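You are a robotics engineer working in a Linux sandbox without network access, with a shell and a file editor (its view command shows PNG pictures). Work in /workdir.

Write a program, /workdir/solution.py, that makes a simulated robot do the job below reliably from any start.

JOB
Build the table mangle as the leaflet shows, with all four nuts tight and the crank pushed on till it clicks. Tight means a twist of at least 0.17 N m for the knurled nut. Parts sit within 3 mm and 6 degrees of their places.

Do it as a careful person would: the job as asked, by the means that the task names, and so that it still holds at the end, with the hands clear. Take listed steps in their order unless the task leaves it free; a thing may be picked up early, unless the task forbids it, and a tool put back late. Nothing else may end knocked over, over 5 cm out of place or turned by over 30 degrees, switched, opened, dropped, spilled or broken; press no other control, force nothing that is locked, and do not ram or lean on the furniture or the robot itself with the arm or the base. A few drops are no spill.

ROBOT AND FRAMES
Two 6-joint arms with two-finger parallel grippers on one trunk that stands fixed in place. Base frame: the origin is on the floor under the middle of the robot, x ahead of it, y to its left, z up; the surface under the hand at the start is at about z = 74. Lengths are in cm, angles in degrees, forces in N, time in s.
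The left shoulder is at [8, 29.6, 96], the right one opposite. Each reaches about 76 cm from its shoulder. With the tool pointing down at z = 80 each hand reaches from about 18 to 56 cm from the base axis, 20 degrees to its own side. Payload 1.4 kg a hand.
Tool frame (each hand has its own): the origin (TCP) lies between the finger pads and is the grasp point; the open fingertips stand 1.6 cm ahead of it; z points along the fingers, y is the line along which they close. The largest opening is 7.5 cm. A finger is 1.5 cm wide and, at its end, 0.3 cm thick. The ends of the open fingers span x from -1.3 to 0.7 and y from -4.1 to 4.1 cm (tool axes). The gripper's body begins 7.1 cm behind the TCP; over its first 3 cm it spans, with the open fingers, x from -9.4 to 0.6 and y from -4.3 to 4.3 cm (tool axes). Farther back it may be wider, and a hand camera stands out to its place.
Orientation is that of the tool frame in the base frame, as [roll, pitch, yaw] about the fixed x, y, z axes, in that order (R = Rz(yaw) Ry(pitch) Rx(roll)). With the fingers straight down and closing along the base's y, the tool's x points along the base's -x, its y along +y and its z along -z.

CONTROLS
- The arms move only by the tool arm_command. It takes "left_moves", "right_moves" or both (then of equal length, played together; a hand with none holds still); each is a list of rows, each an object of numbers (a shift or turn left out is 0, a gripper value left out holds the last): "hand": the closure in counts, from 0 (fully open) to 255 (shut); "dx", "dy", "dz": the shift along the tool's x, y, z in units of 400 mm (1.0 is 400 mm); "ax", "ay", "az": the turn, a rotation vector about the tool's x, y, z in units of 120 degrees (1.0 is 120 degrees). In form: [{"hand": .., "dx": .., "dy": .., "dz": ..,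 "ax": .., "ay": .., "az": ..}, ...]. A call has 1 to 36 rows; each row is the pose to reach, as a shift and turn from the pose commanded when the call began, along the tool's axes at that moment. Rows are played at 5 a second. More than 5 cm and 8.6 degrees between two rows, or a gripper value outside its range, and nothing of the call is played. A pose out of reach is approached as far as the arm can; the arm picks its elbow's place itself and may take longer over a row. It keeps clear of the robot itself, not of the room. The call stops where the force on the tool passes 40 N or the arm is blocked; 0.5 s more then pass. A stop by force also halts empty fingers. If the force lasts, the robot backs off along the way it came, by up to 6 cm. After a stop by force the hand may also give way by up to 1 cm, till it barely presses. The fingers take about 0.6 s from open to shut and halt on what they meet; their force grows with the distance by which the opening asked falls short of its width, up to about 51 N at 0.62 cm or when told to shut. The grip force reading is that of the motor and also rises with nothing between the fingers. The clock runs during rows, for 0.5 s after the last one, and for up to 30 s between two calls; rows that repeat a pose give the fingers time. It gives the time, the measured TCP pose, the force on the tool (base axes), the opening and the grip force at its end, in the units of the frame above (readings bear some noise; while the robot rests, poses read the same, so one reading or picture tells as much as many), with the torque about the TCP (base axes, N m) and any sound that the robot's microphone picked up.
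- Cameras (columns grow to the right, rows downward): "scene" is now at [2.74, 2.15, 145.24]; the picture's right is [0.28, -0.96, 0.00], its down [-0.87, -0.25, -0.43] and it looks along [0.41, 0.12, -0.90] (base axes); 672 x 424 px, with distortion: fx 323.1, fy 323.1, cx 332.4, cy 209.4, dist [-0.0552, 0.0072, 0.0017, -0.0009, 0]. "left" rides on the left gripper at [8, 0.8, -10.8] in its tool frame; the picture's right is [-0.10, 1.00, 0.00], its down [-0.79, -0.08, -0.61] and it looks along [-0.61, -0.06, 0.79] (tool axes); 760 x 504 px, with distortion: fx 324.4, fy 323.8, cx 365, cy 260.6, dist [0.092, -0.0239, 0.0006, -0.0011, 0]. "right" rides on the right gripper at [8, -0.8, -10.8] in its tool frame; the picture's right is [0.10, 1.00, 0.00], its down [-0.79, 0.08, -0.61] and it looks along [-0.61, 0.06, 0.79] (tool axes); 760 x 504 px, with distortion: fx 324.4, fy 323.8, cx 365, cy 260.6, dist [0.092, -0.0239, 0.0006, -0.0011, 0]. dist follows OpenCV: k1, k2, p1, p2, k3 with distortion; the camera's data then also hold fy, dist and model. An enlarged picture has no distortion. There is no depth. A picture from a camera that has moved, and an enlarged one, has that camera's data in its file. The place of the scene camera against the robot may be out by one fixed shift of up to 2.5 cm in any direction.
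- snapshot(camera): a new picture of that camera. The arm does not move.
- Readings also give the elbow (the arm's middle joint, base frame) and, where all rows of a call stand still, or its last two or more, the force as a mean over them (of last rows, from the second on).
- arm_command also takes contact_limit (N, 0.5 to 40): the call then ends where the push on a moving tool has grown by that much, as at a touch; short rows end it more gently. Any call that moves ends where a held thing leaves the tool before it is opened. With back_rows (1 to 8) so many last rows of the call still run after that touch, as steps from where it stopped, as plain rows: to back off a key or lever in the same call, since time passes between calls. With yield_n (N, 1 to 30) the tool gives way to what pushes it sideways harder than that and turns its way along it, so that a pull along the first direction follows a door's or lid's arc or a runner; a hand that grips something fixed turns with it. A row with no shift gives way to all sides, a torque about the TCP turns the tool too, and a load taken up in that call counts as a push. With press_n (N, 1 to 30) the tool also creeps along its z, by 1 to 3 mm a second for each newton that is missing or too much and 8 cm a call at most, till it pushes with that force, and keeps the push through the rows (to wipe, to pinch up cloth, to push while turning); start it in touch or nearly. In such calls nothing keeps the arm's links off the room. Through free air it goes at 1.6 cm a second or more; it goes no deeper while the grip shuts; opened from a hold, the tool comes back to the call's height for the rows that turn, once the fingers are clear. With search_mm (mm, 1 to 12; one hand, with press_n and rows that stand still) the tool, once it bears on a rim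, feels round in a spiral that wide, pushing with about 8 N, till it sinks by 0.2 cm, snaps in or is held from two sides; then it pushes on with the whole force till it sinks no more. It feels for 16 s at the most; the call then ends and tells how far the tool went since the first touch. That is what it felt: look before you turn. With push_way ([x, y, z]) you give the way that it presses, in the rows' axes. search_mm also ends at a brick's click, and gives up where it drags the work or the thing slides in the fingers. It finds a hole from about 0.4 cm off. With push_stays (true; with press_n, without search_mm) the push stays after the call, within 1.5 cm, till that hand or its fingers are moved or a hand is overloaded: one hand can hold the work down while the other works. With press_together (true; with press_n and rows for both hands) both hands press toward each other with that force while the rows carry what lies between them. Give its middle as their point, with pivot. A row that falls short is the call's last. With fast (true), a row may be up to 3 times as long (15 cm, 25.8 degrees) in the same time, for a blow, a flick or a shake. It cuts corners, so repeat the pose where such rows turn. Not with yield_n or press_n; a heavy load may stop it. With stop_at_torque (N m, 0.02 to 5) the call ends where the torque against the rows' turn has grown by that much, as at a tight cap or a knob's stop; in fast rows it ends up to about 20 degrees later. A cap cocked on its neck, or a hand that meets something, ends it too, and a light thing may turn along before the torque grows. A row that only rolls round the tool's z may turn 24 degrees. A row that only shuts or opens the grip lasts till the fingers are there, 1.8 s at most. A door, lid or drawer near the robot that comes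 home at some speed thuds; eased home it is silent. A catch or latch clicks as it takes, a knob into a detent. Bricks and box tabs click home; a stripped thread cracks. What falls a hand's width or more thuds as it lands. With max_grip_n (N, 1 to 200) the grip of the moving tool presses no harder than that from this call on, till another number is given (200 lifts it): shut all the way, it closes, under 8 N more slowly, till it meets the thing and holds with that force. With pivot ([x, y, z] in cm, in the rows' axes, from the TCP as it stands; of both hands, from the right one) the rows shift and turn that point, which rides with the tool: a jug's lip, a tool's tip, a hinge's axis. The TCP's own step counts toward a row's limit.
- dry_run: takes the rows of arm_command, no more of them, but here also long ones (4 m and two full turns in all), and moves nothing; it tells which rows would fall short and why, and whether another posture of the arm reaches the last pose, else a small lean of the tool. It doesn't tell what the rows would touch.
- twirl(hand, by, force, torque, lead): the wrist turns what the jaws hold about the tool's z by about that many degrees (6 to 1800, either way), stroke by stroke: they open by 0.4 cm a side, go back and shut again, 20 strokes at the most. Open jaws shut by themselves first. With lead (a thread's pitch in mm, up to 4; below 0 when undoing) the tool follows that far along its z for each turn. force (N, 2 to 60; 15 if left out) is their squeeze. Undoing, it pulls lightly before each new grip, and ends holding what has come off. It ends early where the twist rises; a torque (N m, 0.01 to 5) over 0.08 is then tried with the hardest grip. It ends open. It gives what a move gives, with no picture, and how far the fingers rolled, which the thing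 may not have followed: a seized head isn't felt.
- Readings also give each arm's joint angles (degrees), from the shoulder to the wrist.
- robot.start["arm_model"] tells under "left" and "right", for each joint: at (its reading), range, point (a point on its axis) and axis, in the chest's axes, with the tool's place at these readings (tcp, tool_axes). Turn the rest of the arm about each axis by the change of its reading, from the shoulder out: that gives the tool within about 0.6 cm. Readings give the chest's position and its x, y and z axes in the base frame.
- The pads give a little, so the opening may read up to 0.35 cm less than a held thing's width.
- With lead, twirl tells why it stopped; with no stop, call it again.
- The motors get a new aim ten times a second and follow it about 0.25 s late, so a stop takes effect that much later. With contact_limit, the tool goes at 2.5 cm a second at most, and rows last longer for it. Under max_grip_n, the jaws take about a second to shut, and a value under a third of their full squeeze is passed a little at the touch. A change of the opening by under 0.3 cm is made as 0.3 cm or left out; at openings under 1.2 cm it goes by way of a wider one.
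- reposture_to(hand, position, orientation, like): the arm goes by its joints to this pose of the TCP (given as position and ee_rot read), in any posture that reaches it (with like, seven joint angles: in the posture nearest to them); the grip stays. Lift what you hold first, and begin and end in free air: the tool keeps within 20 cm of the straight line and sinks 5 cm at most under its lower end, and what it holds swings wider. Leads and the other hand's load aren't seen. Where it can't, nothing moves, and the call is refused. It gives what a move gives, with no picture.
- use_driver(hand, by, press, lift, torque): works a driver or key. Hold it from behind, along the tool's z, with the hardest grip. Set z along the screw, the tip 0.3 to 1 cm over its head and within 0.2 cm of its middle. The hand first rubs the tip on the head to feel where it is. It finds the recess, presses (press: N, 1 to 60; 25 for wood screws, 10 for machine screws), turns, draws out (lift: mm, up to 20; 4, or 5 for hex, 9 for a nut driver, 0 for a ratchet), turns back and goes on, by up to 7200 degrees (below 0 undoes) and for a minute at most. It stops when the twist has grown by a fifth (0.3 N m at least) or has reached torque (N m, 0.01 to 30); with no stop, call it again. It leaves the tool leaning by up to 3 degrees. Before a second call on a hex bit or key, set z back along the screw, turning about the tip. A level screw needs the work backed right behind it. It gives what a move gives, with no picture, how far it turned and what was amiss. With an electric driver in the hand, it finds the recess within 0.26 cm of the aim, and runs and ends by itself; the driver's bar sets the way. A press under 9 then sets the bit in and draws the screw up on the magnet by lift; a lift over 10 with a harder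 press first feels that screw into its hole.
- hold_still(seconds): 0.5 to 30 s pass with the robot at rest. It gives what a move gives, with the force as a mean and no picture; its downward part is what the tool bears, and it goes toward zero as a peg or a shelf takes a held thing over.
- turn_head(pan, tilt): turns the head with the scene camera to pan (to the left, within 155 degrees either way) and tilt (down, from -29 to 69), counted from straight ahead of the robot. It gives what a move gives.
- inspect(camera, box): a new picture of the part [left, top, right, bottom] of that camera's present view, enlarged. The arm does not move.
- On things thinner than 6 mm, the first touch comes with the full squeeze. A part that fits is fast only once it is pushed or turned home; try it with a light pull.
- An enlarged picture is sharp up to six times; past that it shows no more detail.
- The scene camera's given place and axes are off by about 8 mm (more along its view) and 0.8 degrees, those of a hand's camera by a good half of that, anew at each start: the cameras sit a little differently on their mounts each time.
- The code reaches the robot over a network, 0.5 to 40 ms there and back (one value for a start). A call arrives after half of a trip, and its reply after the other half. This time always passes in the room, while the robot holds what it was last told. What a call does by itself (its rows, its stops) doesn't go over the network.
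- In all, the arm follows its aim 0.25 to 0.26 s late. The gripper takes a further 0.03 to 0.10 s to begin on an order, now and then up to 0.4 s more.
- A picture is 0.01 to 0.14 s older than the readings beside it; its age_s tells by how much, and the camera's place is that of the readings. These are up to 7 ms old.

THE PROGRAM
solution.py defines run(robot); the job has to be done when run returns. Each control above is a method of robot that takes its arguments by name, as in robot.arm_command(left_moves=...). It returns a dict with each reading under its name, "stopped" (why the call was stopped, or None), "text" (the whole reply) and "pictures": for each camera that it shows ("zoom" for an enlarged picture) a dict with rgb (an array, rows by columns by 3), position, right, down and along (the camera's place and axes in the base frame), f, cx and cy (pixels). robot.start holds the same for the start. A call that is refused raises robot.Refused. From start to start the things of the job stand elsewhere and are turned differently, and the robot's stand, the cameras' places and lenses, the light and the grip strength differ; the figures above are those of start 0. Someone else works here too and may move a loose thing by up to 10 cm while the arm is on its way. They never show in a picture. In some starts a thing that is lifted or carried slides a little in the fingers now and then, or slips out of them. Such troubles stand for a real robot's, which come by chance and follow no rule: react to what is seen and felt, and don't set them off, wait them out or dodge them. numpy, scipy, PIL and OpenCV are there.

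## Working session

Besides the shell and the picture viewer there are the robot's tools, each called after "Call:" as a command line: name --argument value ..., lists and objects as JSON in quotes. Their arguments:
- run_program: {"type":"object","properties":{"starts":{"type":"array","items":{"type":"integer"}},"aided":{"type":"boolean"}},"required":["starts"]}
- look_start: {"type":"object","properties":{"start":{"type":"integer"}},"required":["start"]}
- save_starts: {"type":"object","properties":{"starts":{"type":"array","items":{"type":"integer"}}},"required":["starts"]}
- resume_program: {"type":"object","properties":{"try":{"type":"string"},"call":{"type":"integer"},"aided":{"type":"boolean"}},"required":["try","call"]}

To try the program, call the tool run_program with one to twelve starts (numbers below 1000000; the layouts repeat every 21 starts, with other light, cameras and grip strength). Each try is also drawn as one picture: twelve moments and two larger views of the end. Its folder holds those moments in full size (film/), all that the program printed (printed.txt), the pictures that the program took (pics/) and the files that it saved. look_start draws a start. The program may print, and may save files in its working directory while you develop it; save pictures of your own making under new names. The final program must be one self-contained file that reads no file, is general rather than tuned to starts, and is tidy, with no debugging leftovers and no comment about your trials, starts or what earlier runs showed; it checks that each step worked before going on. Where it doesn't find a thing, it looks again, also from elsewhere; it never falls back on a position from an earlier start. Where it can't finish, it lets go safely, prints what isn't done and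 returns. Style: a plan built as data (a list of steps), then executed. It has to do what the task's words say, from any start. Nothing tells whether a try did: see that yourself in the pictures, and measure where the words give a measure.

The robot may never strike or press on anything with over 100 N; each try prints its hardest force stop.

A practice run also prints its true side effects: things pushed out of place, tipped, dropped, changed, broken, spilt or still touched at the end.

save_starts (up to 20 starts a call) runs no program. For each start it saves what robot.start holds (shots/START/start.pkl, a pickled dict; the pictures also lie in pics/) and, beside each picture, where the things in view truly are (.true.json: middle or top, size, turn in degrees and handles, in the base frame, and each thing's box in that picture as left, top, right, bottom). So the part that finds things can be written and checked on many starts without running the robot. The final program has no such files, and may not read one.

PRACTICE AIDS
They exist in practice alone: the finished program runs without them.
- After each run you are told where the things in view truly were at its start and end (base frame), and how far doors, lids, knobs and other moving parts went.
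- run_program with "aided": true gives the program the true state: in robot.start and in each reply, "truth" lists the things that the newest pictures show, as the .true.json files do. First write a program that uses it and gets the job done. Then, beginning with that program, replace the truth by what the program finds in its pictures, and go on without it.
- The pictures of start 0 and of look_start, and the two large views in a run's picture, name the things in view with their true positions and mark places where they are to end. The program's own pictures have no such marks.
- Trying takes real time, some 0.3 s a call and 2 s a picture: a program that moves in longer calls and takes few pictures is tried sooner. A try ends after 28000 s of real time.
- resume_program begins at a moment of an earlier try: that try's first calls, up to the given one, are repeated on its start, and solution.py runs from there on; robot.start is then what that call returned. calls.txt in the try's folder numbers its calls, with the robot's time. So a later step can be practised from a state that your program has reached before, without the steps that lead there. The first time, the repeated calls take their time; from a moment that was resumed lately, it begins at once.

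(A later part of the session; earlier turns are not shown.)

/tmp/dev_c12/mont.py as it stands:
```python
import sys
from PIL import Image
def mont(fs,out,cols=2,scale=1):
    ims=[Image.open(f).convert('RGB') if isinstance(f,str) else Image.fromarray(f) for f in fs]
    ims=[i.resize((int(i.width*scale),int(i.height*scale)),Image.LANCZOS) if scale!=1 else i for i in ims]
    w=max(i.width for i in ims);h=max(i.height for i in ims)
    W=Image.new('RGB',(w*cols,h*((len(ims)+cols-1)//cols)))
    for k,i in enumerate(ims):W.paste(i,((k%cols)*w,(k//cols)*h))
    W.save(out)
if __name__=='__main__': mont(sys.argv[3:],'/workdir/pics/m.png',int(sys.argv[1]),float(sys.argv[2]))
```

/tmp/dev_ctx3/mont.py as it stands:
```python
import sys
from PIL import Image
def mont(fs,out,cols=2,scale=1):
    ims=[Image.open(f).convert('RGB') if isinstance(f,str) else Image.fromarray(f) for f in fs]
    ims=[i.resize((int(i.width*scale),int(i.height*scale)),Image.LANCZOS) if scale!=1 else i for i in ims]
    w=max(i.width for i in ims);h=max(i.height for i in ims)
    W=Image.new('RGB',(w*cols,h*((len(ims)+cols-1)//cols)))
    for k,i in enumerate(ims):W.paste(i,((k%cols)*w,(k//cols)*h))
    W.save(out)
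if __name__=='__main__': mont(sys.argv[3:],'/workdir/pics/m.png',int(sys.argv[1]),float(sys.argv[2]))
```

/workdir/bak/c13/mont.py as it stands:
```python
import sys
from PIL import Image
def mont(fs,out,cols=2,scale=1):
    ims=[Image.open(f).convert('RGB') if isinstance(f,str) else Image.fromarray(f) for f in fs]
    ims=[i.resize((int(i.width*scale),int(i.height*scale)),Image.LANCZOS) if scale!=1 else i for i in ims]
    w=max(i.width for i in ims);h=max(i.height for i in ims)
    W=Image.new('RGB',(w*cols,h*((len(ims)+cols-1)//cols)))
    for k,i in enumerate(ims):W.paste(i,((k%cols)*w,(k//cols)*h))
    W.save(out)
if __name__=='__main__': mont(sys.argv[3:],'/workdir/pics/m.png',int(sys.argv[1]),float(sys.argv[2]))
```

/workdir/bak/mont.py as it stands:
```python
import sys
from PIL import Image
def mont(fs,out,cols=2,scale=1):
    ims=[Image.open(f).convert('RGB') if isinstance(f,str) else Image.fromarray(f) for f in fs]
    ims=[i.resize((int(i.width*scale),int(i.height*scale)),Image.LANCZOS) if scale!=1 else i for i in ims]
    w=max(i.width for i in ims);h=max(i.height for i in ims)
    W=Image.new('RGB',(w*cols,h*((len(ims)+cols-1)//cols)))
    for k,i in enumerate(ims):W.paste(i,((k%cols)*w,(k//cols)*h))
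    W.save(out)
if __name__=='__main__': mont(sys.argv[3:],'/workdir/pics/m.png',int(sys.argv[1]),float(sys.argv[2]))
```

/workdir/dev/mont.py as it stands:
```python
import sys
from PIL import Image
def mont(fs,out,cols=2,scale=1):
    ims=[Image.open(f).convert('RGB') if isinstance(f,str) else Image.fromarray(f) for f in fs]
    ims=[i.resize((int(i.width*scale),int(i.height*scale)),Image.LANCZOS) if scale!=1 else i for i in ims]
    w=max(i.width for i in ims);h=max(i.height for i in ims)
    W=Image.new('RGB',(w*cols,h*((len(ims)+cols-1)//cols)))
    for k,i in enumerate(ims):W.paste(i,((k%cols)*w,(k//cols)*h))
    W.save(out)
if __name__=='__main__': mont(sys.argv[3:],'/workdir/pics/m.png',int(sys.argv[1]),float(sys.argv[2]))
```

```bash
cd /workdir; W=150 ./L 047_start49 467 640 ' (sided|room|rest|side|missing|small|frame) ' | head -60; grep -n "^c43[5-9]\|^c44[0-3]" runs/047_start49/log.txt | grep -E ' (frame|side) ' | cut -c1-160
```

```text
c467 held drip pan .49 [.11 .01 .42 -.02 -8.30 -.02] #132
c468   ERR drip pan [.19 .08 .09] tilt .79 [1]
c468 align drip pan .85 .17 [-.06 -.07 .69 -.53 .47 -.19] 
c471 held drip pan .48 [.12 .01 .42 -.02 -8.29 -.03] #135
c472   ERR drip pan [.11 .06 .10] tilt .68 [1]
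c472 align drip pan .85 .14 [-.06 .02 .70 .01 .91 .30] 
c474 rock [-.36 -.03 2.02 7.54 3.88 .19] [.09 .44 -.30]
c475 rock [-.18 -.03 1.39 7.68 3.18 .30] [.17 .25 3.10]
c476 rock [.64 -.03 1.30 7.94 1.59 .65] [-.99 .51 -.71]
c477 rock [.70 -.07 1.37 7.90 .97 .30] [-.06 -.58 -1.60]
c478 rock [.70 -.07 1.00 7.93 -1.71 .41] [.65 -.76 3.61]
c479 rock [.54 -2.03 .72 4.75 -1.73 -.45] [.02 1.00 -1.40]
c480 rock [.57 -2.07 .87 4.66 -1.72 -.38] [.34 -.39 -1.90]
c482 rock [.64 -2.02 .64 -3.96 -1.99 -.36] [-.01 -1.00 -1.20]
c483 rock [.72 -1.81 .54 -3.88 -2.19 -.43] [-.76 1.35 4.89]
c484 rock [.65 -1.52 .49 -3.39 -2.00 .05] [-.47 -.39 6.20]
c484 rocked [-.65 1.52 .49 3.39 2.00 .05] [-.10 -.60 6.20]
c485 held drip pan .55 [.03 .02 .43 -.05 -7.77 .15] #138
c486   ERR drip pan [.25 .21 -.29] tilt 3.35 [4]
c486 in? [-.58 1.74 .32 3.54 1.35 -.02]
c490 fitted drip pan .22 [.06 .11 .30 -6.57 .21 .29] #143
c490 verify .22 (0.63 .24 6.58)
c494 fitted drip pan .20 [.08 .05 .02 -.31 -.56 .74] #146
c494 verify .20 (0.13 .08 .98)
c498 fitted drip pan .18 [-.01 .01 .31 .36 -.73 .60] #149
c498 verify .18 (0.46 .03 1.01)
c498 TROUBLE the drip pan does not sit in its place
c513 small
c517 small
c520 small
c520 legs drip pan 1 .94 left leans -10.03 -10 [12.41 54.13 74.92] [35.07 13.11 75.40]
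c523 refine drip pan .11 [-1.27 -.68 0] 2.94 #153
c523 confirm drip pan .32 1.00
c526 refine drip pan .08 [0 0 0] .17 #154
c527 TROUBLE the drip pan has been moved
c539 small
c542 small
c545 small
c548 small
c548 legs drip pan 1 4.64 left leans 10.02 10 [11.58 51.87 75.01] [35.07 13.11 75.40]
c551 refine drip pan .26 [-.69 .96 .05] .51 #159
c551 confirm drip pan .46 1.00
c554 refine drip pan .07 [-.14 0 -.07] .06 #160
c555 TROUBLE the drip pan has been moved
c567 small
c570 small
c570 legs drip pan 1 1.94 left leans 5.00 5.00 [11.95 57.47 74.99] [35.07 13.11 75.40]
c573 refine drip pan .25 [-.91 .84 .04] .25 #163
c573 confirm drip pan .45 1.00
c576 refine drip pan .07 [-.11 0 -.06] .13 #164
c577 TROUBLE the drip pan has been moved
c590 small
c594 small
c594 legs drip pan 1 3.10 left leans -20.01 -20 [11.85 61.45 75.04] [35.07 13.11 75.40]
c598 refine drip pan .09 [-.54 -.12 0] .11 #167
c598 confirm drip pan .25 .99
c598 TROUBLE the drip pan is no longer where it was
c610 small
c613 small
c613 legs drip pan 1 .94 left leans -9.99 -10 [13.15 48.65 75.02] [35.07 13.11 75.40]
265:c435 side 0.64 [-0.02 -0.08 -0.13 0.27 0.17 0.09]
266:c435 frame 0.59 [-0.06 -0.14 0.04 -0.26 -0.01 -0.11] merits [82.03 81.97 82.09 81.88 81.53] #108
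```

```bash
cd /workdir/dev; cat arm.py
```

```text
from space import *
from functools import lru_cache, reduce
from scipy.optimize import least_squares

# ---------------------------------------------------------------- driving an arm

JOINT_PACE = np.array([1.5, 1.5, 1.5, 2.5, 3., 5.])
JOINT_SPREAD = np.array([12., 18, 20, 25, 20, 30])
JOINT_STIFFNESS = np.array([320., 320, 320, 15, 15, 10])
# The errors of the left arm: joint offsets, sag of four joints, shift and turn of the tool, shift and turn of the foot.
# The offsets of the wrist's three joints come with a move of the foot that keeps the fingertips near their readings.
ERROR_MEAN = np.array([0.05, 0.47, 0.13, 0, 0, 0, 0.38, 0.27, 0.69, -0.52, 0.04, 0, -0.11, -0.07, -0.11, 0, 0.23, 0.11, 0, 0, -0.72, -0.06])
ERROR_SPREAD = np.r_[[0.08] * 3, 2.4, 1.7, 2.1, [0.15] * 4, [0.06] * 3, 0.15, 0.15, 0.3, [0.06] * 6]
ERROR_COUPLING = np.c_[np.zeros((3, 16)), [(0.39, -0.01, -0.07, 0.01, -0.01, 0), (-0.02, -0.13, -0.02, -0.04, -0.03, -0.25),
                                           (0, 0.07, 0, 0, 0, -0.02)]]
ERROR_SIGNS = {side: np.r_[[1] * 10, [1, sign, 1, sign, 1, sign] * 2] for side, sign in SIDES.items()}


class Trouble(Exception):
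    """Something did not work out; the step may be tried again."""


class NoGrip(Trouble):
    """A thing lies where no hand can take it."""


class Astray(Trouble):
    """The frame does not stand where the map has it."""


def reading_pose(reply, side):
    R = Rotation.from_euler('xyz', reply[side + '_ee_rot'], degrees=True).as_matrix()
    return pose(R, reply[side + '_position'])


HAND_EXTRAS = Shape([box(-10, -7.3, -1.5, 1.5, -11.5, -8.6), box(-4.4, 8, -0.9, 0.9, -12.6, -11.2),
                     box(-1.15, 1.15, -2.1, 2.1, -1.15, 1.15).moved(shift(8.8, 0, -11.8) @ turn_y(-37.7)),
                     cone(2, (-4.4, 0), 2.8, 2.8, -14, -8.6, n=12)])


@lru_cache(None)
def _hand(tenths):
    solids = fingers(tenths / 10)
    whole = Shape(solids, spacing=0.12)
    sharp = (whole.points[:, 2] > -5) & (whole.points[:, [0, 2]].max(1) > -3)
    rest = np.vstack([skin(solids[-1:] + HAND_EXTRAS.solids, 1.4), HAND_EXTRAS.solids[2].corners])
    return Shape(solids, layout=tuple(a[sharp] for a in whole.layout), doubt=0.04), finger_skin(tenths / 10), rest


def hand(opening):
    """The hand's shape, and points on its fingers and on the rest of it."""
    return _hand(int(round(opening * 10)))


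class Arm:
    """One arm with its camera. Poses are true ones: the readings corrected by the arm's fitted errors."""

    def __init__(self, robot, side):
        self.robot, self.side, self.reply = robot, side, robot.start
        self.commanded = self.measured = reading_pose(self.reply, side)
        self.camera = robot.start['pictures'][side]
        self.given_mount = self.mount = inv(self.measured) @ View(self.camera).T
        self.errors, self.sag = ERROR_MEAN * ERROR_SIGNS[side], np.zeros(6)
        self.held = self.grip = self.width = self.in_hand = self.destination = self.other = self.tint = None
        self.rng, self.shunned, self.clicked = np.random.default_rng(0), [], False

    def __getitem__(self, name):
        return self.reply[f'{self.side}_{name}']

    @property
    def q(self):
        return solve_joints(self.side, self.measured)[0]

    @property
    def T(self):
        return self.pose(self.q)

    @property
    def aim(self):
        """Where the tool has been told to be."""
        return self.pose(solve_joints(self.side, self.commanded)[0])

    @property
    def opening(self):
        return min(FULL_OPENING, max(0., self['width']))

    def slack(self, q, errors):
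        """How far the joints truly stand from their readings."""
        fore, wrist = np.radians(q[..., 1] + q[..., 2]), np.radians(q[..., 1:4].sum(-1))
        hand_out, swing = np.sin(wrist) * np.sin(np.radians(q[..., 4])), np.cos(wrist) * np.cos(np.radians(q[..., 4]))
        none = 0 * fore
        loads = np.stack([none, np.sin(np.radians(q[..., 1])), np.sin(fore), hand_out, swing, none], -1)
        return errors[:6] + loads * np.r_[0, errors[6:10], 0]

    def ends(self, errors):
        """How the whole arm is moved at its foot, and the tool at its end."""
        tool_move, foot_move = (twist(np.r_[e[:3], np.radians(e[3:])]) for e in (errors[10:16], errors[16:]))
        return shift(*foot(self.side)) @ foot_move @ shift(*-foot(self.side)), tool_move

    def pose(self, q, errors=None):
        e = self.errors if errors is None else errors
        foot_move, tool_move = self.ends(e)
        return foot_move @ chain(self.side, q + self.slack(q, e))[0] @ tool_move

    def joints(self, T):
        """The readings that put the tool at these poses, and the room left to the limits."""
        e, (foot_move, tool_move) = self.errors, self.ends(self.errors)
        true, room = solve_joints(self.side, inv(foot_move) @ T @ inv(tool_move))
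        q = true - self.slack(true - self.slack(true, e), e)
        bend = np.radians(q[..., 2]) - math.atan2(6, 24.5)
        stretch = np.where(true[..., 2] > 13.8, np.degrees(bend) / 2.5, room)
        return q, np.minimum(np.minimum(q - RANGES[:, 0], RANGES[:, 1] - q).min(-1), stretch)

    def free(self, q, relief, opening, margin=0., load=None, shy=True):
        """Whether the arm, with a load given by points in the tool's frame, is clear at these joint angles."""
        T, balls = self.pose(q), chain(self.side, q)[1]
        _, finger_points, body_points = hand(opening)
        ok = (relief.clear(apply(T, finger_points), 0.1 + margin) & relief.clear(balls, 4.2 + min(margin, 1.)) &
              relief.clear(apply(T, body_points), 0.35 + margin + min(margin, 0.25), 0.3 + margin) &
              (np.minimum(q - RANGES[:, 0], RANGES[:, 1] - q).min(-1) > 1.5))
        if load is not None:
            ok &= relief.clear(apply(T, load), max(0.2, margin), margin)
        if shy:
            mine = np.concatenate([balls, apply(T, HAND_BALLS)], -2)
            ok &= np.linalg.norm(mine[..., None, :] - self.other.balls(), axis=-1).min((-1, -2)) > 11
        return ok

    def shuns(self, T):
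        """How often the arm has failed near each of some poses."""
        return sum(np.linalg.norm((T - U)[..., :3, :] * (7, 7, 7, 1), axis=(-1, -2)) < 4 for U in self.shunned)

    def balls(self):
        T, balls = chain(self.side, self.q)
        return np.vstack([balls, apply(T, HAND_BALLS)])

    def bulk(self, spare):
        """The arm and its hand as things that may be in a camera's way."""
        T, balls = chain(self.side, self.q)
        joints = [foot(self.side), balls[0], balls[5], balls[1], balls[2], apply(T, (-4.4, 0, -12))]
        links = [tube(a - 2 * unit(b - a), b + 2 * unit(b - a), 3.2) for a, b in [*zip(joints, joints[1:]), (balls[2], balls[4])]]
        return [(Shape(links), np.eye(4), spare), (hand(self.opening)[0], self.T, 0.15), (HAND_EXTRAS, self.T, 0.15)]

    def take_reply(self, reply):
        for arm in (self, self.other):
            arm.reply, arm.measured = reply, reading_pose(reply, arm.side)
            arm.clicked |= 'snap' in reply['text'] or 'click' in reply['text']
        return reply

    def play(self, commands, closure=None, **options):
        """Plays commanded poses as rows. Returns why the arm stopped, or None."""
        while len(commands):
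            steps = untwist(inv(self.commanded) @ commands[:36])
            steps = np.c_[steps[:, :3] / 40, np.degrees(steps[:, 3:]) / 120]
            n = int(np.argmax(np.r_[np.maximum(np.abs(steps[:, :3]).max(1), np.linalg.norm(steps[:, 3:], axis=1)), 2] > 1))
            rows = [dict(zip(('dx', 'dy', 'dz', 'ax', 'ay', 'az'), map(float, step))) for step in steps[:n]]
            if closure is not None:
                rows[0]['hand'] = closure
            stopped = self.take_reply(self.robot.arm_command(**{self.side + '_moves': rows}, **options))['stopped']
            self.commanded, commands = (self.measured, []) if stopped else (commands[n - 1], commands[n:])
            if stopped:
                return stopped
        return None

    def rest(self):
        """Waits till the arm has stopped swaying."""
        for count in range(6):
            before = self.measured
            self.take_reply(self.robot.hold_still(seconds=0.5))
            trace('rest', count, gap(before, self.measured)) if gap(before, self.measured)[0] > 0.08 else 0  #DEV
            if gap(before, self.measured)[0] < 0.08:
                break

    def settle(self):
        """After a move through free air, a command that the arm did not follow has been cut short by the robot."""
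        self.rest()
        distance, angle = gap(self.commanded, self.measured)
        if (distance > 0.5 or angle > 2) and (self.held is None or self.held.kind.small):
            self.commanded = self.measured
        self.sag = np.zeros(6)
        self.learn_sag()

    def glide(self, goals, step=1.5, **options):
        """Straight lines through some poses. Returns why the arm stopped, or None."""
        stops = [self.aim] + list(np.reshape(goals, (-1, 4, 4)))
        q, room = self.joints(np.concatenate([between(a, b, step, 3 * step if step < 2 else 8) for a, b in zip(stops, stops[1:])]))
        if room.min() < 0:
            raise Trouble('a straight move leaves the reach of the arm')
        return self.play(chain(self.side, q)[0], **options)

    def move(self, goals, step=1.5, **options):
        stopped = self.glide(goals, step, **options)
        if stopped:
            raise Trouble(f'the {self.side} arm was stopped: {stopped}')

    def withdraw(self, T, step=1.):
        """Moves straight toward a pose, as far as the arm reaches."""
        way = between(self.aim, T, 0.5)
        count = np.argmin(np.r_[self.joints(way)[1] > 0.5, False])
        if count:
            self.move(way[count - 1], step)

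    def sweep_through(self, poses, closure=None, **options):
        """Works the fingers where the tool stands, then plays poses as rows. Returns why the arm stopped, or None."""
        return self.play(np.array([self.commanded, *chain(self.side, self.joints(np.array(poses))[0])[0]]), closure, **options)

    def reach(self, T, step=1.):
        """A short straight move through free air that allows for the arm's sag."""
        self.move([T @ inv(twist(self.sag))] * 2, step)
        self.rest()
        self.check_arrival()
        self.learn_sag()

    def check_arrival(self):
        """Raises Trouble if the robot has held the tool back from a pose in free air."""
        if gap(self.commanded, self.measured)[0] > (0.7 if self.held is None or self.held.kind.small else 2.5):
            self.shunned.append(self.aim)
            self.commanded = self.measured
            raise Trouble(f'the {self.side} arm does not get where it is sent')

    def feel(self, T, step=0.5, limit=16.):
        """A slow straight move that ends at a touch. Returns whether it went all the way."""
        return not self.glide([T @ inv(twist(self.sag))] * 2, step, contact_limit=limit)

    def strain(self, T, force):
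        """How far the joints give, in degrees, when the tool pushes with some force at a pose."""
        q = self.joints(T)[0][..., None, :]
        levers = (chain(self.side, q + np.eye(6) / 2)[0] - chain(self.side, q - np.eye(6) / 2)[0])[..., :3, 3]
        return np.degrees(np.degrees(levers @ force) / 100 / JOINT_STIFFNESS)

    def push(self, T, *forces):
        """Holds the tool at a pose while it pushes with one force after another. Returns why it stopped, or None."""
        q = self.joints(T)[0]
        stops = [solve_joints(self.side, self.commanded)[0]] + [q + self.strain(T, force) for force in forces]
        rows = np.vstack([line_of(a, b, (0.3, 0.3, 0.3, 2, 2, 2))[1:] for a, b in zip(stops, stops[1:])] + [stops[-1]] * 2)
        return self.play(chain(self.side, rows)[0])

    def learn_sag(self):
        excess = untwist(inv(self.aim) @ self.T) - self.sag
        size = np.linalg.norm(excess[:3]) + 15 * np.linalg.norm(excess[3:])
        self.sag = self.sag + excess * size ** 2 / (size ** 2 + 0.3 ** 2)

    def travel(self, T, relief, opening=None):
        """Goes to a pose round everything on the table."""
        goal, room = self.joints(T)
        start = solve_joints(self.side, self.commanded)[0]
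        closing = [] if opening is None else np.arange(opening, self.opening - 0.5)
        if len(closing) and all(self.free(start, relief, width, 0.6, shy=False) for width in closing):
            self.open(opening)
        load = None if self.held is None else apply(self.in_hand, self.held.kind.skin)
        width = self.opening if opening is None else max(opening, self.opening)
        ends = np.array([start, goal])
        for margin in (2., 1.2, 0.6, 0.3, 0.):
            if room > 0 and self.free(ends, relief, width, margin, load)[int(not margin):].all():
                route = find_route(start, goal, lambda q: self.free(q, relief, width, margin, load),
                                   JOINT_PACE, JOINT_SPREAD, self.rng, 150)
                if route:
                    break
        else:
            raise Trouble(f'no free way for the {self.side} arm')
        step, commands = 3.5 if self.held is None else 2.2, []
        for a, b in zip(route, route[1:]):
            fine = chain(self.side, line_of(a, b, 1.))[0]
            steps = np.array([gap(p, q) for p, q in zip(fine, fine[1:])]) / (step, 7.)
            n = max(1, math.ceil(steps.max() * len(steps)))
            commands += list(chain(self.side, np.linspace(a, b, n + 1)[list(range(1, n + 1)) + [n]])[0])
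        stopped = self.play(np.array(commands), None if opening is None else closure_for(opening))
        if stopped:
            raise Trouble(f'the {self.side} arm was stopped: {stopped}')
        self.settle()

    def back_off(self, relief):
        """Draws the tool out of whatever it is close to, by the shortest straight way that ends in free air."""
        load = None if self.held is None else apply(self.in_hand, self.held.kind.skin)
        self.commanded, T = self.measured, self.T
        ways = unit([(0, 0, 1), (0, 0, 1) - T[:3, 2], -T[:3, 2], (0, 0, 1) + unit(foot(self.side) - T[:3, 3])])
        goals = np.array([shift(*way * length) @ T for length in np.arange(0, 14) for way in ways])
        q, room = self.joints(goals)
        ok = (room > 0) & self.free(q, relief, self.opening, 0.6, load, shy=False)
        if ok.any() and not ok[0]:
            self.move(goals[np.argmax(ok)], 1.)

    def open(self, opening):
        self.play(np.array([self.commanded] * 2), closure_for(opening))

    def close(self):
        self.play(np.array([self.commanded] * 4), 255, max_grip_n=200)

    def look(self, points=None, spare=1., area=None):
        """An enlarged picture that shows some points or an area of the camera's picture, or else all of it."""
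        if points is not None:
            area = picture_box(self.camera, apply(inv(self.T @ self.mount), points), spare)
        area = area or [0, 0, *self.camera['rgb'].shape[1::-1]]
        picture = self.robot.inspect(camera=self.side, box=area)['pictures']['zoom']
        view = View(picture)
        self.measured = view.T @ inv(self.given_mount)
        view.q, view.tool = self.q, self.T
        view.T, view.cover = view.tool @ self.mount, [(hand(self.opening)[0], view.tool, 0.12), (ROBOT_BODY, np.eye(4), 0.2)]
        return view

    def find_mount(self):
        """Fits the camera's place on the hand to the outlines of the fingers."""
        sights = []
        for opening in (2.5, FULL_OPENING):
            self.open(opening)
            view = self.look(area=[130, 150, 600, 462])
            view.T = self.given_mount
            sights.append((view, hand(self.opening)[0]))
        hold = stiffness((0.25, 0.25, 0.5), 0.3, self.given_mount)
        slack = hold / 30
        view, shape = sights[-1]
        starts = [shift(*self.given_mount[:3, :3] @ (a, b, 0)) for a in (-0.4, 0, 0.4) for b in (-0.4, 0, 0.4)]
        fits = [fit_pose([view], shape, T, (0.6, 0.4, 0.2), (np.eye(4), hold))[0] for T in starts]
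        T = max(fits, key=lambda T: edge_score([view], shape, T, 0.04))
        for reach in (0.2, 0.1, 0.06):
            outlines = [(view, shape, *in_sight(view, shape, T, most=900)) for view, shape in sights]
            traces = [Trace(view, shape, T, reach, (index[rim], rim[rim])) for view, shape, index, rim in outlines]
            for _ in range(4):
                information, pull = slack, slack @ untwist(inv(T))
                for H, g in (t.equations(T, 0.3) for t in traces):
                    information, pull = information + H, pull + g
                T = T @ twist(np.linalg.solve(information, pull))
        self.mount = inv(T) @ self.given_mount


HAND_BALLS = np.array([[0., 0, -1], [-6, 0, -6], [-1, 0, -6], [6.5, 0, -11], [-4.4, 0, -12]])


def closure_for(opening):
    return int(round(255 * (1 - min(opening, FULL_OPENING) / FULL_OPENING)))


def picture_box(camera, Y, spare):
    """The part of a camera's picture that shows points given in its frame, with some centimetres to spare."""
    Y = Y[Y[:, 2] > 1] if (Y[:, 2] > 1).any() else np.array([[0., 0, 1]])
    size = np.array(camera['rgb'].shape[1::-1], float)
    xy = (Y[:, :2] / Y[:, 2:]).clip(-1.3, 1.3)
    r2 = (xy ** 2).sum(1, keepdims=True)
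    uv = xy * (1 + r2 * (camera['dist'][0] + r2 * camera['dist'][1])) * camera['f'] + (camera['cx'], camera['cy'])
    border = spare * camera['f'] / Y[:, 2:]
    lo, hi = (uv - border).min(0).clip(0, size), (uv + border).max(0).clip(0, size)
    half = size / 2 * np.clip(((hi - lo) / size).max(), 1 / 6, 1)
    middle = ((lo + hi) / 2).clip(half, size - half)
    return [int(v) for v in np.round(np.r_[middle - half, middle + half])]


def fit_errors(arms, sightings):
    """Fits the arms' errors to sightings, and returns the shift and turn of the map that goes with them.

    A sighting is (arm, joint angles, pose of the tool on the map, root of its information)."""
    n = len(ERROR_SPREAD)
    groups = [(k, arm, *map(np.array, list(zip(*own))[1:]))
              for k, arm in enumerate(arms) for own in [[s for s in sightings if s[0] is arm]] if own]

    def correction(x):
        return shift(40 + x[-3], x[-2]) @ turn_z(x[-1]) @ shift(-40)

    def misfits(x):
        errors = x[:2 * n].reshape(2, n) * [ERROR_SIGNS[arm.side] for arm in arms] - ERROR_MEAN
        out = [((errors - errors[:, 3:6] @ ERROR_COUPLING) / ERROR_SPREAD).ravel(), x[2 * n:] / (3, 3, 1)]
        for k, arm, q, seen, roots in groups:
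            e = (roots @ untwist(inv(correction(x) @ seen) @ arm.pose(q, x[k * n:k * n + n]))[..., None])[..., 0]
            out.append((e / (1 + (e ** 2).mean(1, keepdims=True) / 4) ** 0.35).ravel())
        return np.concatenate(out)

    x = least_squares(misfits, np.r_[arms[0].errors, arms[1].errors, 0, 0, 0], x_scale='jac', max_nfev=40).x
    arms[0].errors, arms[1].errors = x[:n], x[n:2 * n]
    return correction(x)
```

```bash
cd /workdir/dev; export PYTHONPATH=.:$PYTHONPATH; rm -f ../pics/m.png; python3 mont.py 2 0.6 ../runs/047_start49/dbg/{149,152,159,160}.jpg; grep -h 'in? ' ../runs/04[5-7]_start*/log.txt | head -0; for d in ../runs/04[4-7]_start*; do awk '/STEP 1 /{on=1} /STEP 2 /{on=0} on&&/ in\? /{s=$0; sub(/.*\[/,"",s); n=0} on&&/ verify /{n++; v=$0; sub(/.*verify/,"",v); if(n==1&&s!="") {print s, "|", v; s=""}}' $d/log.txt; done | sed 's/-0\.00/0/g; s/\([ (-]\)0\./\1./g'; grep ' large drip' ../runs/047_start49/log.txt | head -12
```

```text
0.06 .13 .51 .42 -.39 .24] |  .62 (.28 .01 1.25)
0.14 -.29 .54 -.30 .57 .89] |  .49 (.68 .13 .55)
-.03 .02 .14 .04 -.23 .15] |  .65 (.04 .05 .53)
-.25 -.06 .30 -.64 -1.32 -.22] |  .60 (.42 .07 .69)
-.05 -.07 -.03 -.16 .12 -.09] |  .65 (.02 .04 .29)
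-.08 .13 .54 .26 -1.36 -.84] |  .51 (.40 .11 1.38)
0.02 -.03 .06 .37 -.43 .01] |  .58 (.01 .01 .23)
-.06 .34 .72 .06 -.67 -.48] |  .49 (.46 .09 1.41)
-.08 .17 .38 .65 1.42 -.30] |  .52 (.44 .05 1.53)
0.07 .53 .65 .37 -1.07 .48] |  .49 (.35 .23 1.45)
-.03 -.05 .03 .09 -.23 .06] |  .61 (.11 .07 .32)
0.01 .05 .21 -.29 -.67 .46] |  .64 (.13 .06 .43)
-.06 -.07 .10 -.12 .23 .05] |  .62 (.55 .02 6.67)
0.66 -.07 .54 .22 .05 .32] |  .48 (-.04 .16 .48)
-.18 .05 .14 .45 .03 -.05] |  .63 (.07 .04 .20)
-.05 -.13 .06 -.18 -.16 -.14] |  .63 (.21 .14 .92)
-.06 -.07 .05 .19 -.40 -.04] |  .64 (.12 .07 .42)
0.03 -.04 .05 .03 -.43 .20] |  .45 (.29 .14 3.93)
0.18 -.12 .04 -.22 -.57 .28] |  .48 (.30 .01 .65)
-.11 -.04 .20 .14 .09 -.47] |  .44 (.31 .14 3.80)
-.03 -.03 .23 .21 .47 -.50] |  .53 (.32 .06 3.03)
0.15 -.08 0 -.16 -.89 -.09] |  .51 (.18 .08 1.03)
-.11 .03 .19 .23 .37 .54] |  .58 (.17 .09 1.47)
0.07 -.13 .16 -.19 -.57 -.21] |  .62 (.11 .09 .55)
-.09 -.01 .04 -.68 -.82 .10] |  .58 (.20 .06 .78)
-.24 .11 .15 .43 -.47 .13] |  .60 (.14 .07 .51)
0.32 -.50 .52 -.31 .13 .12] |  .26 (.93 .25 9.63)
-.05 .01 .12 -.48 -.22 -.22] |  .66 (.27 .04 3.07)
-.09 -.06 .03 -.06 .08 -.07] |  .63 (.14 .08 3.33)
-.08 -.07 .03 -.12 .19 -.19] |  .63 (.13 .04 .62)
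-.43 .18 .42 -.22 .94 -1.10] |  .57 (1.00 .16 9.84)
-.58 1.74 .32 3.54 1.35 -.02] |  .22 (.63 .24 6.58)
0.13 -.08 .06 .07 -.17 -.03] |  .70 (.14 .08 .34)
-.08 -.10 .01 -.30 -.44 .02] |  .68 (.06 .08 .87)
c15 large drip pan 0.60 0.60 0.44 0.42
c513 large drip pan 0.07 0.07 0.06 0.00
c517 large drip pan 0.10 0.08 0.07 0.07
c520 large drip pan 0.36 0.31 0.29 0.29
c539 large drip pan 0.08 0.07 0.07 0.06
c542 large drip pan 0.26 0.26 0.26 0.24
c545 large drip pan 0.29 0.28 0.18 0.18
c548 large drip pan 0.40 0.36 0.36 0.33
c567 large drip pan 0.08 0.07 0.07 0.06
c570 large drip pan 0.41 0.41 0.41 0.26
c590 large drip pan 0.08 0.07 0.07 0.05
c594 large drip pan 0.54 0.53 0.53 0.53
```

View /workdir/pics/m.png

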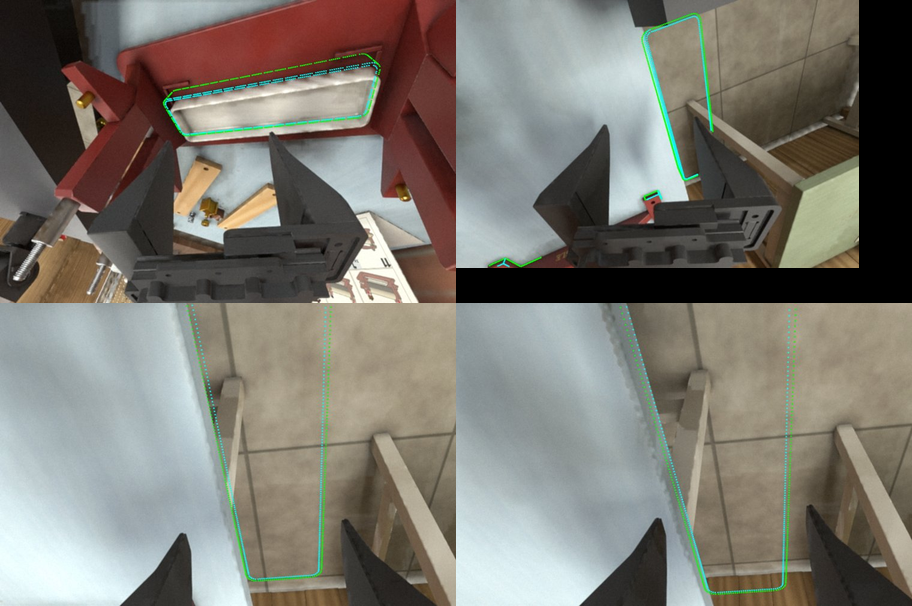

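```bash
cd /workdir; grep -E 'STEP|TROUBLE' runs/047_start42/log.txt | awk '/STEP 16/{on=1} on' | cut -c1-90 | head -70
```

```text
c1191 STEP 16 fit knurled nut
c1227 TROUBLE the knurled nut has missed its pin
c1245 TROUBLE the left arm was stopped: stopped in row 4 (left hand): the held thing left 
c1252 TROUBLE the knurled nut lies otherwise than it seemed
c1265 TROUBLE no grip is to be had on the knurled nut
c1277 TROUBLE no grip is to be had on the knurled nut
c1293 TROUBLE no grip is to be had on the knurled nut
c1300 TROUBLE the knurled nut lies otherwise than it seemed
c1303 TROUBLE the knurled nut lies the other way round
c1310 TROUBLE the knurled nut lies otherwise than it seemed
c1312 STEP 17 tighten knurled nut
c1436 STEP 18 fit knurled nut
c1448 TROUBLE no grip is to be had on the knurled nut
c1452 TROUBLE the knurled nut lies the other way round
c1452 TROUBLE no grip is to be had on the knurled nut
c1452 TROUBLE no grip is to be had on the knurled nut
c1452 TROUBLE no grip is to be had on the knurled nut
c1452 TROUBLE no grip is to be had on the knurled nut
c1452 TROUBLE no grip is to be had on the knurled nut
c1452 TROUBLE no grip is to be had on the knurled nut
c1452 TROUBLE no grip is to be had on the knurled nut
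c1454 STEP 19 tighten knurled nut
c1454 TROUBLE no grip is to be had on the knurled nut
c1454 TROUBLE no grip is to be had on the knurled nut
c1454 TROUBLE no grip is to be had on the knurled nut
c1454 TROUBLE no grip is to be had on the knurled nut
c1454 TROUBLE no grip is to be had on the knurled nut
c1454 TROUBLE no grip is to be had on the knurled nut
c1454 TROUBLE no grip is to be had on the knurled nut
c1454 TROUBLE no grip is to be had on the knurled nut
c1454 TROUBLE no grip is to be had on the knurled nut
c1456 STEP 20 fit feed board
c1488 STEP 21 fit feed board
c1522 STEP 22 fit crank
c1532 TROUBLE the crank has been moved
c1557 TROUBLE the crank has been moved
c1579 TROUBLE the crank has been moved
c1601 TROUBLE the crank has been moved
c1624 TROUBLE the crank has been moved
c1647 TROUBLE the crank has been moved
c1669 TROUBLE the crank has been moved
c1693 TROUBLE the crank has been moved
c1715 TROUBLE the crank has been moved
c1717 STEP 23 click crank
c1739 TROUBLE the crank has been moved
c1763 TROUBLE the crank has been moved
c1785 TROUBLE the crank has been moved
c1807 TROUBLE the crank has been moved
c1830 TROUBLE the crank has been moved
c1853 TROUBLE the crank has been moved
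c1875 TROUBLE the crank has been moved
c1897 TROUBLE the crank has been moved
c1919 TROUBLE the crank has been moved
c1921 STEP 24 centre drive roller
c1928 STEP 25 hang crank
c1928 TROUBLE Traceback (most recent call last):
c1928 TROUBLE Traceback (most recent call last):
c1928 TROUBLE Traceback (most recent call last):
c1928 TROUBLE Traceback (most recent call last):
c1928 TROUBLE Traceback (most recent call last):
c1928 TROUBLE Traceback (most recent call last):
c1928 TROUBLE Traceback (most recent call last):
c1928 TROUBLE Traceback (most recent call last):
c1928 TROUBLE Traceback (most recent call last):
```

```bash
cd /workdir/dev; cat see.py
```

```text
from arm import *

# ---------------------------------------------------------------- finding things in pictures

# Least and greatest brightness, redness, yellowness and hue of each paint, counted from those of the table.
PAINTS = {'table': ((-0.9, -0.07, -0.09, -9), (0.6, 0.045, 0.055, 9)),
          'red': ((-1.9, 0.62, 0.2, 0), (0, 1.5, 0.8, 0.8)),
          'black': ((-3, -0.1, -0.15, -9), (-0.6, 0.28, 0.28, 9)),
          'steel': ((-3, -0.1, -0.15, -9), (-0.42, 0.24, 0.3, 9)),
          'cream': ((-0.7, 0, 0.04, 0), (0.7, 0.22, 0.32, 9)),
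          'white': ((-0.6, 0.015, 0.025, 0), (0.7, 0.19, 0.21, 9)),
          'pine': ((-0.5, 0.12, 0.28, 0), (0.5, 0.35, 0.56, 9)),
          'oak': ((-0.9, 0.3, 0.4, 1.1), (0.2, 0.55, 0.75, 2)),
          'brown': ((-2, 0.25, 0.2, 0.74), (-0.25, 0.7, 0.8, 1.2)),
          'brass': ((-2, -0.1, 0.48, 1.9), (0.6, 0.75, 2.5, 99))}
PALE = ('table', 'white', 'cream')


def level(T):
    """x, y and yaw of a pose."""
    return np.array([T[0, 3], T[1, 3], heading(T[:, 0])])


def on_table(place):
    return shift(place[0], place[1], TABLE) @ turn_z(place[2])


def raised(T, height):
    return shift(z=height) @ T


def slid_toward(view, shape, T, point, firmness):
    """A pose slid along the line of sight till the shape's middle is nearest to a point; heights count firmness times."""
    ray, weights = apply(T, shape.centre) - view.T[:3, 3], np.array([1, 1, firmness ** 2])
    return shift(*ray * ((point - view.T[:3, 3]) * weights @ ray / (ray * weights @ ray) - 1)) @ T


def best_fit(views, shape, starts, hold, tolerance, cover=(), keep=6, fine=0.06, anchor=None):
    """Fits a shape from the most promising starting poses, held to each of them or to one anchor.

    Returns the score, the pose and its information."""
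    if len(starts) > keep:
        starts = sorted(starts, key=lambda T: -edge_score(views, shape, T, tolerance, cover, 120))[:keep]
    reaches, priors = np.geomspace(3 * tolerance, 2.5 * fine, 4), [(T if anchor is None else anchor, hold) for T in starts]
    fits = [fit_pose(views, shape, T, reaches, prior, cover, 300)[0] for T, prior in zip(starts, priors)]
    k = int(np.argmax([edge_score(views, shape, T, fine, cover) for T in fits])) if len(fits) > 1 else 0
    T, information = fit_pose(views, shape, fits[k], (2.5 * fine, 1.7 * fine), priors[k], cover, 900)
    return edge_score(views, shape, T, fine, cover), T, information


def stitch(wide, pictures, f=880.):
    """One sharp view from enlarged parts of a wide picture, evened out in brightness."""
    views, whole = [View(p) for p in pictures], View(wide)
    lo = np.min([-v.c * f / v.f for v in views], 0)
    size = tuple(int(n) for n in np.max([(v.size - 1 - v.c) * f / v.f for v in views], 0) - lo)
    total, weight = np.zeros(size[::-1] + (3,), np.float32), np.zeros(size[::-1], np.float32)
    glare = np.zeros(size[::-1], bool)
    for v in views:
        uv = np.stack(np.meshgrid(*[np.arange(10, n - 10, 6.) for n in v.size]), -1)
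        a = sample(cv2.blur(v.rgb, (7, 7)), uv) + 1.
        b = sample(cv2.blur(whole.rgb, (3, 3)), (uv - v.c) * whole.f / v.f + whole.c) + 1.
        usable = (np.maximum(a, b).max(-1) < 245) & (a.min(-1) > 40)
        gain = np.float32(0.85 * (np.median((b / a)[usable], 0) if usable.sum() > 50 else 1))
        M = np.c_[np.eye(2) * f / v.f, -lo - v.c * f / v.f]
        inset = cv2.distanceTransform(np.pad(v.valid[1:-1, 1:-1], 1), cv2.DIST_L1, 3)
        w = cv2.warpAffine(inset.clip(0, 20) ** 2, M, size)
        total += cv2.warpAffine(v.rgb, M, size, flags=cv2.INTER_CUBIC, borderMode=cv2.BORDER_REPLICATE) * w[..., None] * gain
        weight += w
        glare |= cv2.warpAffine(v.glare.astype(np.uint8), M, size) > 0
    rgb = (total / np.maximum(weight, 1e-3)[..., None]).clip(0, 255).astype(np.uint8)
    view = View(dict(pictures[0], rgb=rgb, f=f, cx=-lo[0], cy=-lo[1]))
    view.valid, view.glare = (weight > 0.5).astype(np.uint8), glare
    return view


def table_grid(step, lo=(-25, -75), hi=(105, 115)):
    x, y = np.meshgrid(np.arange(lo[0], hi[0], step), np.arange(lo[1], hi[1], step), indexing='ij')
    return np.stack([x, y, 0 * x + TABLE], -1)


def lookup(image, uv):
    ij = np.round(uv).astype(int)
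    return image[..., np.clip(ij[..., 1], 0, image.shape[-2] - 1), np.clip(ij[..., 0], 0, image.shape[-1] - 1)]


class Scan:
    """A view made ready for searching: colours against the table's, and edges sorted by direction."""

    def __init__(self, view, region, tint=None):
        """region holds points that lie mostly on the table; tint is the table's colour in this camera, if known."""
        self.view, self.eye = view, view.T[:3, 3]
        self.hidden = view.valid == 0
        self.hide_all(view.cover)
        uv = view.project(region)
        uv = uv[view.inside(uv) & ~lookup(self.hidden, uv)]
        tones = lookup(view.tones(1.2).transpose(2, 0, 1), uv).T if len(uv) > 30 else view.tones(1.2)[::4, ::4].reshape(-1, 3)
        bright = np.percentile(tones[:, 0], 80)
        tones = tones[tones[:, 0] >= bright - 0.7]
        bare = tones[tones[:, 2] <= (np.percentile(tones[:, 2], 10) if tint is None else tint[1]) + 0.05]
        self.white = np.median(bare, 0) if len(bare) > 0.04 * len(tones) else np.r_[bright + 0.15, tint]
        if tint is not None:
            self.white[1:] = (self.white[1:] + tint) / 2
        tones = view.tones(1.2) - self.white
        self.tones = np.dstack([tones, tones[..., 2] / np.maximum(tones[..., 1], 0.1)])
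        self._paints, self._ridges = {}, {}

    def hide(self, shape, T, grow=2):
        self.hidden |= cv2.dilate(self.view.mask(shape, T), disc(grow)) > 0

    def hide_all(self, cover):
        for shape, T, grow in cover:
            self.hide(shape, T, 4 + (grow > 1) * grow * self.scale(apply(T, shape.centre)))

    def scale(self, point):
        """Pixels per centimetre at a point."""
        return self.view.f / max(3., apply(inv(self.view.T), point)[2])

    def paint(self, name):
        if name not in self._paints:
            mask = (cv2.inRange(self.tones, *PAINTS[name]) > 0) | (self.view.glare & (name in PALE))
            if name == 'steel':
                width = int(5 * self.scale(self.view.on_plane(self.view.size / 2, TABLE)))
                mask &= cv2.morphologyEx(self.tones[..., 0].copy(), cv2.MORPH_BLACKHAT, np.ones((width, width))) > 0.35
            self._paints[name] = mask
        return self._paints[name]

    def keep_to(self, outline):
        """Hides what lies beyond an outline on the table."""
        size = self.view.size
        uv = np.stack(np.meshgrid(np.arange(0, size[0], 4.), np.arange(0, size[1], 4.)), -1)
        beyond = inset(outline, self.view.on_plane(uv + 1.5, TABLE)) < 0.4
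        self.hidden |= beyond.repeat(4, 0).repeat(4, 1)[:size[1], :size[0]]

    def ridges(self, pixels):
        """For eight directions, the strength of the best edge within so many pixels."""
        pixels = max(1, round(pixels))
        if pixels not in self._ridges:
            image = self.view.tones(1.2)
            gx, gy = cv2.Sobel(image, -1, 1, 0, scale=0.25), cv2.Sobel(image, -1, 0, 1, scale=0.25)
            xx, yy, xy = (gx * gx).sum(2), (gy * gy).sum(2), (gx * gy).sum(2)
            strength, angle = (xx + yy) / (xx + yy + 0.1 ** 2), np.arctan2(2 * xy, xx - yy)
            self._ridges[pixels] = np.array([
                cv2.dilate((255 * strength * np.maximum(np.cos(angle - k * np.pi / 4), 0) ** 2).astype(np.uint8), disc(pixels))
                for k in range(8)])
        return self._ridges[pixels]

    def table(self):
        """The outline of the table's top, as far as it shows."""
        grid = table_grid(0.5)
        uv = self.view.project(grid)
        bare = lookup(self.paint('table') & ~self.hidden, uv) & self.view.inside(uv)
        _, labels, sizes, _ = cv2.connectedComponentsWithStats(cv2.morphologyEx(bare.astype(np.uint8), cv2.MORPH_OPEN, disc(3)))
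        areas = np.r_[0, sizes[1:, cv2.CC_STAT_AREA]]
        near = np.unique(labels[cv2.dilate((labels == np.argmax(areas)).astype(np.uint8), np.ones((81, 81))) > 0])
        return cv2.convexHull(grid[np.isin(labels, near[areas[near] > 400])][:, :2].astype(np.float32))[:, 0]

    def candidates(self, kind, spots, tolerance, count, tip):
        """The poses of a kind, standing on some spots, whose outline and paint agree best with the picture."""
        view, shape, found = self.view, kind.shape, []
        paint = np.where(self.hidden, 0.55, self.paint(kind.paint)).astype(np.float32)
        solids = [s for s in shape.solids if s.tag not in ('shaft', 'handle', 'stud', 'spacer', 'peg')]
        rng = np.random.default_rng(0)
        weights = np.array([np.prod(np.sort(np.ptp(s.corners, axis=0))[1:]) for s in solids])
        inner = np.array([0.3 * s.corners.mean(0) + 0.7 * rng.dirichlet(np.full(len(s.corners), 0.1)) @ s.corners
                          for s in rng.choice(solids, 24, p=weights / weights.sum())])
        patches = np.unique(np.floor(spots[:, :2] / max(10, shape.radius)), axis=0, return_inverse=True)[1].ravel()
        for rest in kind.rests:
            for yaw in kind.yaws(rest, min(20., math.degrees(1.6 * tolerance / shape.radius))):
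                R = set_down(shape, tip @ turn_z(yaw) @ rest)
                share = lookup(paint, view.project(spots[:, None] + apply(R, inner))).mean(1)
                for patch in np.unique(patches[share > 0.5]):
                    k = np.nonzero((share > 0.5) & (patches == patch))[0]
                    middle = spots[k].mean(0)
                    index = shape.outline(apply(inv(R), self.eye - middle))[0]
                    index = index[np.linspace(0, len(index) - 1, 70).astype(int)]
                    points = apply(R, shape.points[index])
                    step = view.project(middle + points + 0.05 * shape.tangents[index] @ R[:3, :3].T) - view.project(middle + points)
                    direction = np.round(np.arctan2(step[:, 0], -step[:, 1]) * 8 / np.pi).astype(int) % 8
                    ij = np.clip(view.project(spots[k, None] + points).round(), 0, view.size - 1).astype(int)
                    edges = self.ridges(tolerance * self.scale(spots.mean(0)))[direction, ij[..., 1], ij[..., 0]] / 255
                    score = np.where(self.hidden[ij[..., 1], ij[..., 0]], 0.4, edges).mean(1) * (0.5 + share[k] / 2)
                    if kind.small:
                        uv = view.project(middle + points)
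                        rays = circle(1, n=16)
                        rim = uv[np.argmax(uv @ rays.T, 0)] + rays * 0.45 * self.scale(middle) - view.project(middle)
                        score *= 1 - 0.8 * lookup(paint, view.project(spots[k, None]) + rim).mean(1)
                    found += [(score[i], shift(*spots[k[i]]) @ R) for i in np.argsort(-score)[:1 if kind.small else 2]]
        chosen = []
        for _, T in sorted(found, key=lambda f: -f[0]):
            if len(chosen) < count and not any(likeness(kind, T, U) < 3.5 * tolerance for U in chosen):
                chosen.append(T)
        return chosen

    def agreement(self, kind, T, tolerance):
        """How well a kind at a pose explains the edges and the paint in the picture (0 to 1), and how much of it shows."""
        view, shape = self.view, kind.shape
        t, whole = Trace(view, shape, T, 2.5 * tolerance), len(shape.outline(apply(inv(T), self.eye))[0])
        if t.n < 10:
            return 0., 0.
        shown = ~lookup(self.hidden, t.uv)
        weights = (0.5 + 0.5 * t.contour) * shown
        edges = weights @ t.support(T, tolerance) / max(weights.sum(), 1.)
        mask = view.mask(shape, T)
        x, y, w, h = cv2.boundingRect(cv2.dilate(mask, np.ones((31, 31))))
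        mask, paint, open_ = (a[y:y + h, x:x + w] for a in (mask, self.paint(kind.paint), ~self.hidden))
        within, rim = (mask > 0) & open_, (cv2.dilate(mask, disc(min(15, 0.5 * t.scale))) > mask) & open_
        fill, spill = paint[within].sum() / (within.sum() + 1), paint[rim].sum() / (rim.sum() + 1)
        edges = edges ** 0.6 if kind is PAN else edges * (0.8 + 0.25 * bore_shows(view, T)) if kind is NUT else edges
        return edges * min(1., fill / 0.6) * max(0., 1 - 1.5 * spill * kind.small), shown.mean() * min(1., t.n / min(whole, 500))

    def best(self, kind, spots, tolerance, count, tip=np.eye(4), height=0.1, tilt=0.5):
        """Things of a kind that may stand on some spots, the likeliest first."""
        things = []
        for T in self.candidates(kind, spots, tolerance, count, tip):
            hold = stiffness((1 + height, 1 + height, height), (tilt, tilt, 10), pose(T[:3, :3].T, kind.shape.centre))
            fine = max(0.04, 1.1 / self.scale(T[:3, 3]))
            T = best_fit([self.view], kind.shape, [T], hold, tolerance * 0.7, fine=fine)[1]
            score, shown = self.agreement(kind, T, fine)
            things.append(Thing(kind, T, score * min(1., 0.4 + shown) if shown > 0.25 else 0.))
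        return sorted(things, key=lambda t: -t.score)

    def blobs(self, paint):
        """Places where a patch of some paint stands that may be a small part."""
        mask = self.paint(paint) & ~self.hidden
        mask = cv2.morphologyEx(cv2.morphologyEx(mask.astype(np.uint8), cv2.MORPH_CLOSE, disc(2)), cv2.MORPH_OPEN, disc(2.5))
        depth = cv2.GaussianBlur(cv2.distanceTransform(mask, cv2.DIST_L2, 3), (0, 0), 2)
        peaks = np.argwhere((depth == cv2.dilate(depth, disc(8))) & (depth > 2))
        peaks = peaks[np.argsort(-depth[tuple(peaks.T)])]
        out = []
        for (v, u), point in zip(peaks, self.view.on_plane(peaks[:, ::-1], TABLE + 1.3)):
            if 0.22 < depth[v, u] / self.scale(point) < 2 and all(np.linalg.norm(point - other) > 1.9 for other in out):
                out.append(point)
        return out[:14]


def true_level(view, things):
    """The pose of a camera, corrected in height and tilt so that some things lie flat on the table."""
    eye = shift(*view.T[:3, 3])
    information, pull = stiffness((0.01, 0.01, 2), (1, 1, 0.01)), np.zeros(6)
    for thing in things:
        T, known = fit_pose([view], thing.shape, thing.T, (0.5, 0.3, 0.2), (thing.T, stiffness(3, 5)), most=900)
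        rest = min((on_table(level(T @ inv(R))) @ R for R in thing.kind.rests), key=lambda U: gap(U, T)[1])
        upright = adjoint(pose(rest))[2:5]
        weight = np.linalg.inv(upright @ np.linalg.inv(known) @ upright.T + np.diag([0.08, 0.004, 0.004]) ** 2)
        J = upright @ adjoint(inv(T) @ eye)
        information, pull = information + J.T @ weight @ J, pull + J.T @ weight @ upright @ untwist(inv(T) @ rest)
    return eye @ twist(np.linalg.solve(information, pull)) @ inv(eye) @ view.T


def inset(outline, points):
    """How far points lie inside a convex outline."""
    sides = unit(np.roll(outline, -1, 0) - outline)
    normals = sides[:, ::-1] * (-1, 1)
    normals *= np.sign(normals[0] @ (outline.mean(0) - outline[0]))
    return (points[..., :2] @ normals.T - (outline * normals).sum(1)).min(-1)


def seat_misread(view, T):
    """Whether the shading of a wooden bearing shows its round seat on the face that the pose has flat, or the other way."""
    eye = apply(inv(T), view.T[:3, 3])
    ys, height = np.linspace(-0.62, 0.62, 13), WOOD_HEIGHT * (eye[2] > 0)
    if abs(unit(eye - (0, 0, height))[2]) < 0.45:
        return False
    patch = np.array([[(x, y, height) for x in np.linspace(-0.8, 0.8, 9)] for y in ys])
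    light = np.log(sample(view.rgb.sum(2, dtype=np.float32), view.project(apply(T, patch))).mean(1) + 10)
    bend = np.std(light - np.polyval(np.polyfit(ys, light, 1), ys))
    trace('seat', height, bend * 100, light.std() * 100)  #DEV
    return bend < 0.012 and light.std() < 0.06 if height else bend > 0.035


def collar_misread(view, T):
    """Whether a nut shows the rim of its collar on the face that the pose has flat, or the other way."""
    eye = apply(inv(T), view.T[:3, 3])
    if abs(unit(eye - NUT.shape.centre)[2]) < 0.5:
        return False
    rings = np.array([section(circle(r, n=24), 2, NUT.shape.hi[2] * (eye[2] > 0)) for r in np.arange(0.5, 0.96, 0.03)])
    tones = sample(view.tones(0.9), view.project(apply(T, rings)))
    rim = np.median(np.linalg.norm(tones[2:] - tones[:-2], axis=-1).max(0))
    trace('collar', eye[2] > 0, rim)  #DEV
    return rim > 0.22 if eye[2] > 0 else rim < 0.14


def bore_shows(view, T):
    """How clearly the bore of a nut stands out from the face round it (0 to 1)."""
    eye = apply(inv(T), view.T[:3, 3])
    if abs(unit(eye - NUT.shape.centre)[2]) < 0.35:
        return 0.6
    rings = np.array([section(circle(r, n=16), 2, NUT.shape.hi[2] * (eye[2] > 0)) for r in (0.18, 0.52)])
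    bore, face = sample(view.tones(0.9), view.project(apply(T, rings)))
    return min(1., np.percentile(np.linalg.norm(bore - face, axis=1), 25) / 0.3)


def likeness(kind, A, B):
    """How far apart the corners of a kind lie in two poses, its symmetry allowed for."""
    corners = np.array([kind.shape.lo, kind.shape.hi, np.r_[kind.shape.lo[0], kind.shape.hi[1:]]])
    return np.linalg.norm(apply(A @ kind.turns, corners) - apply(B, corners), axis=2).max(1).min()
```

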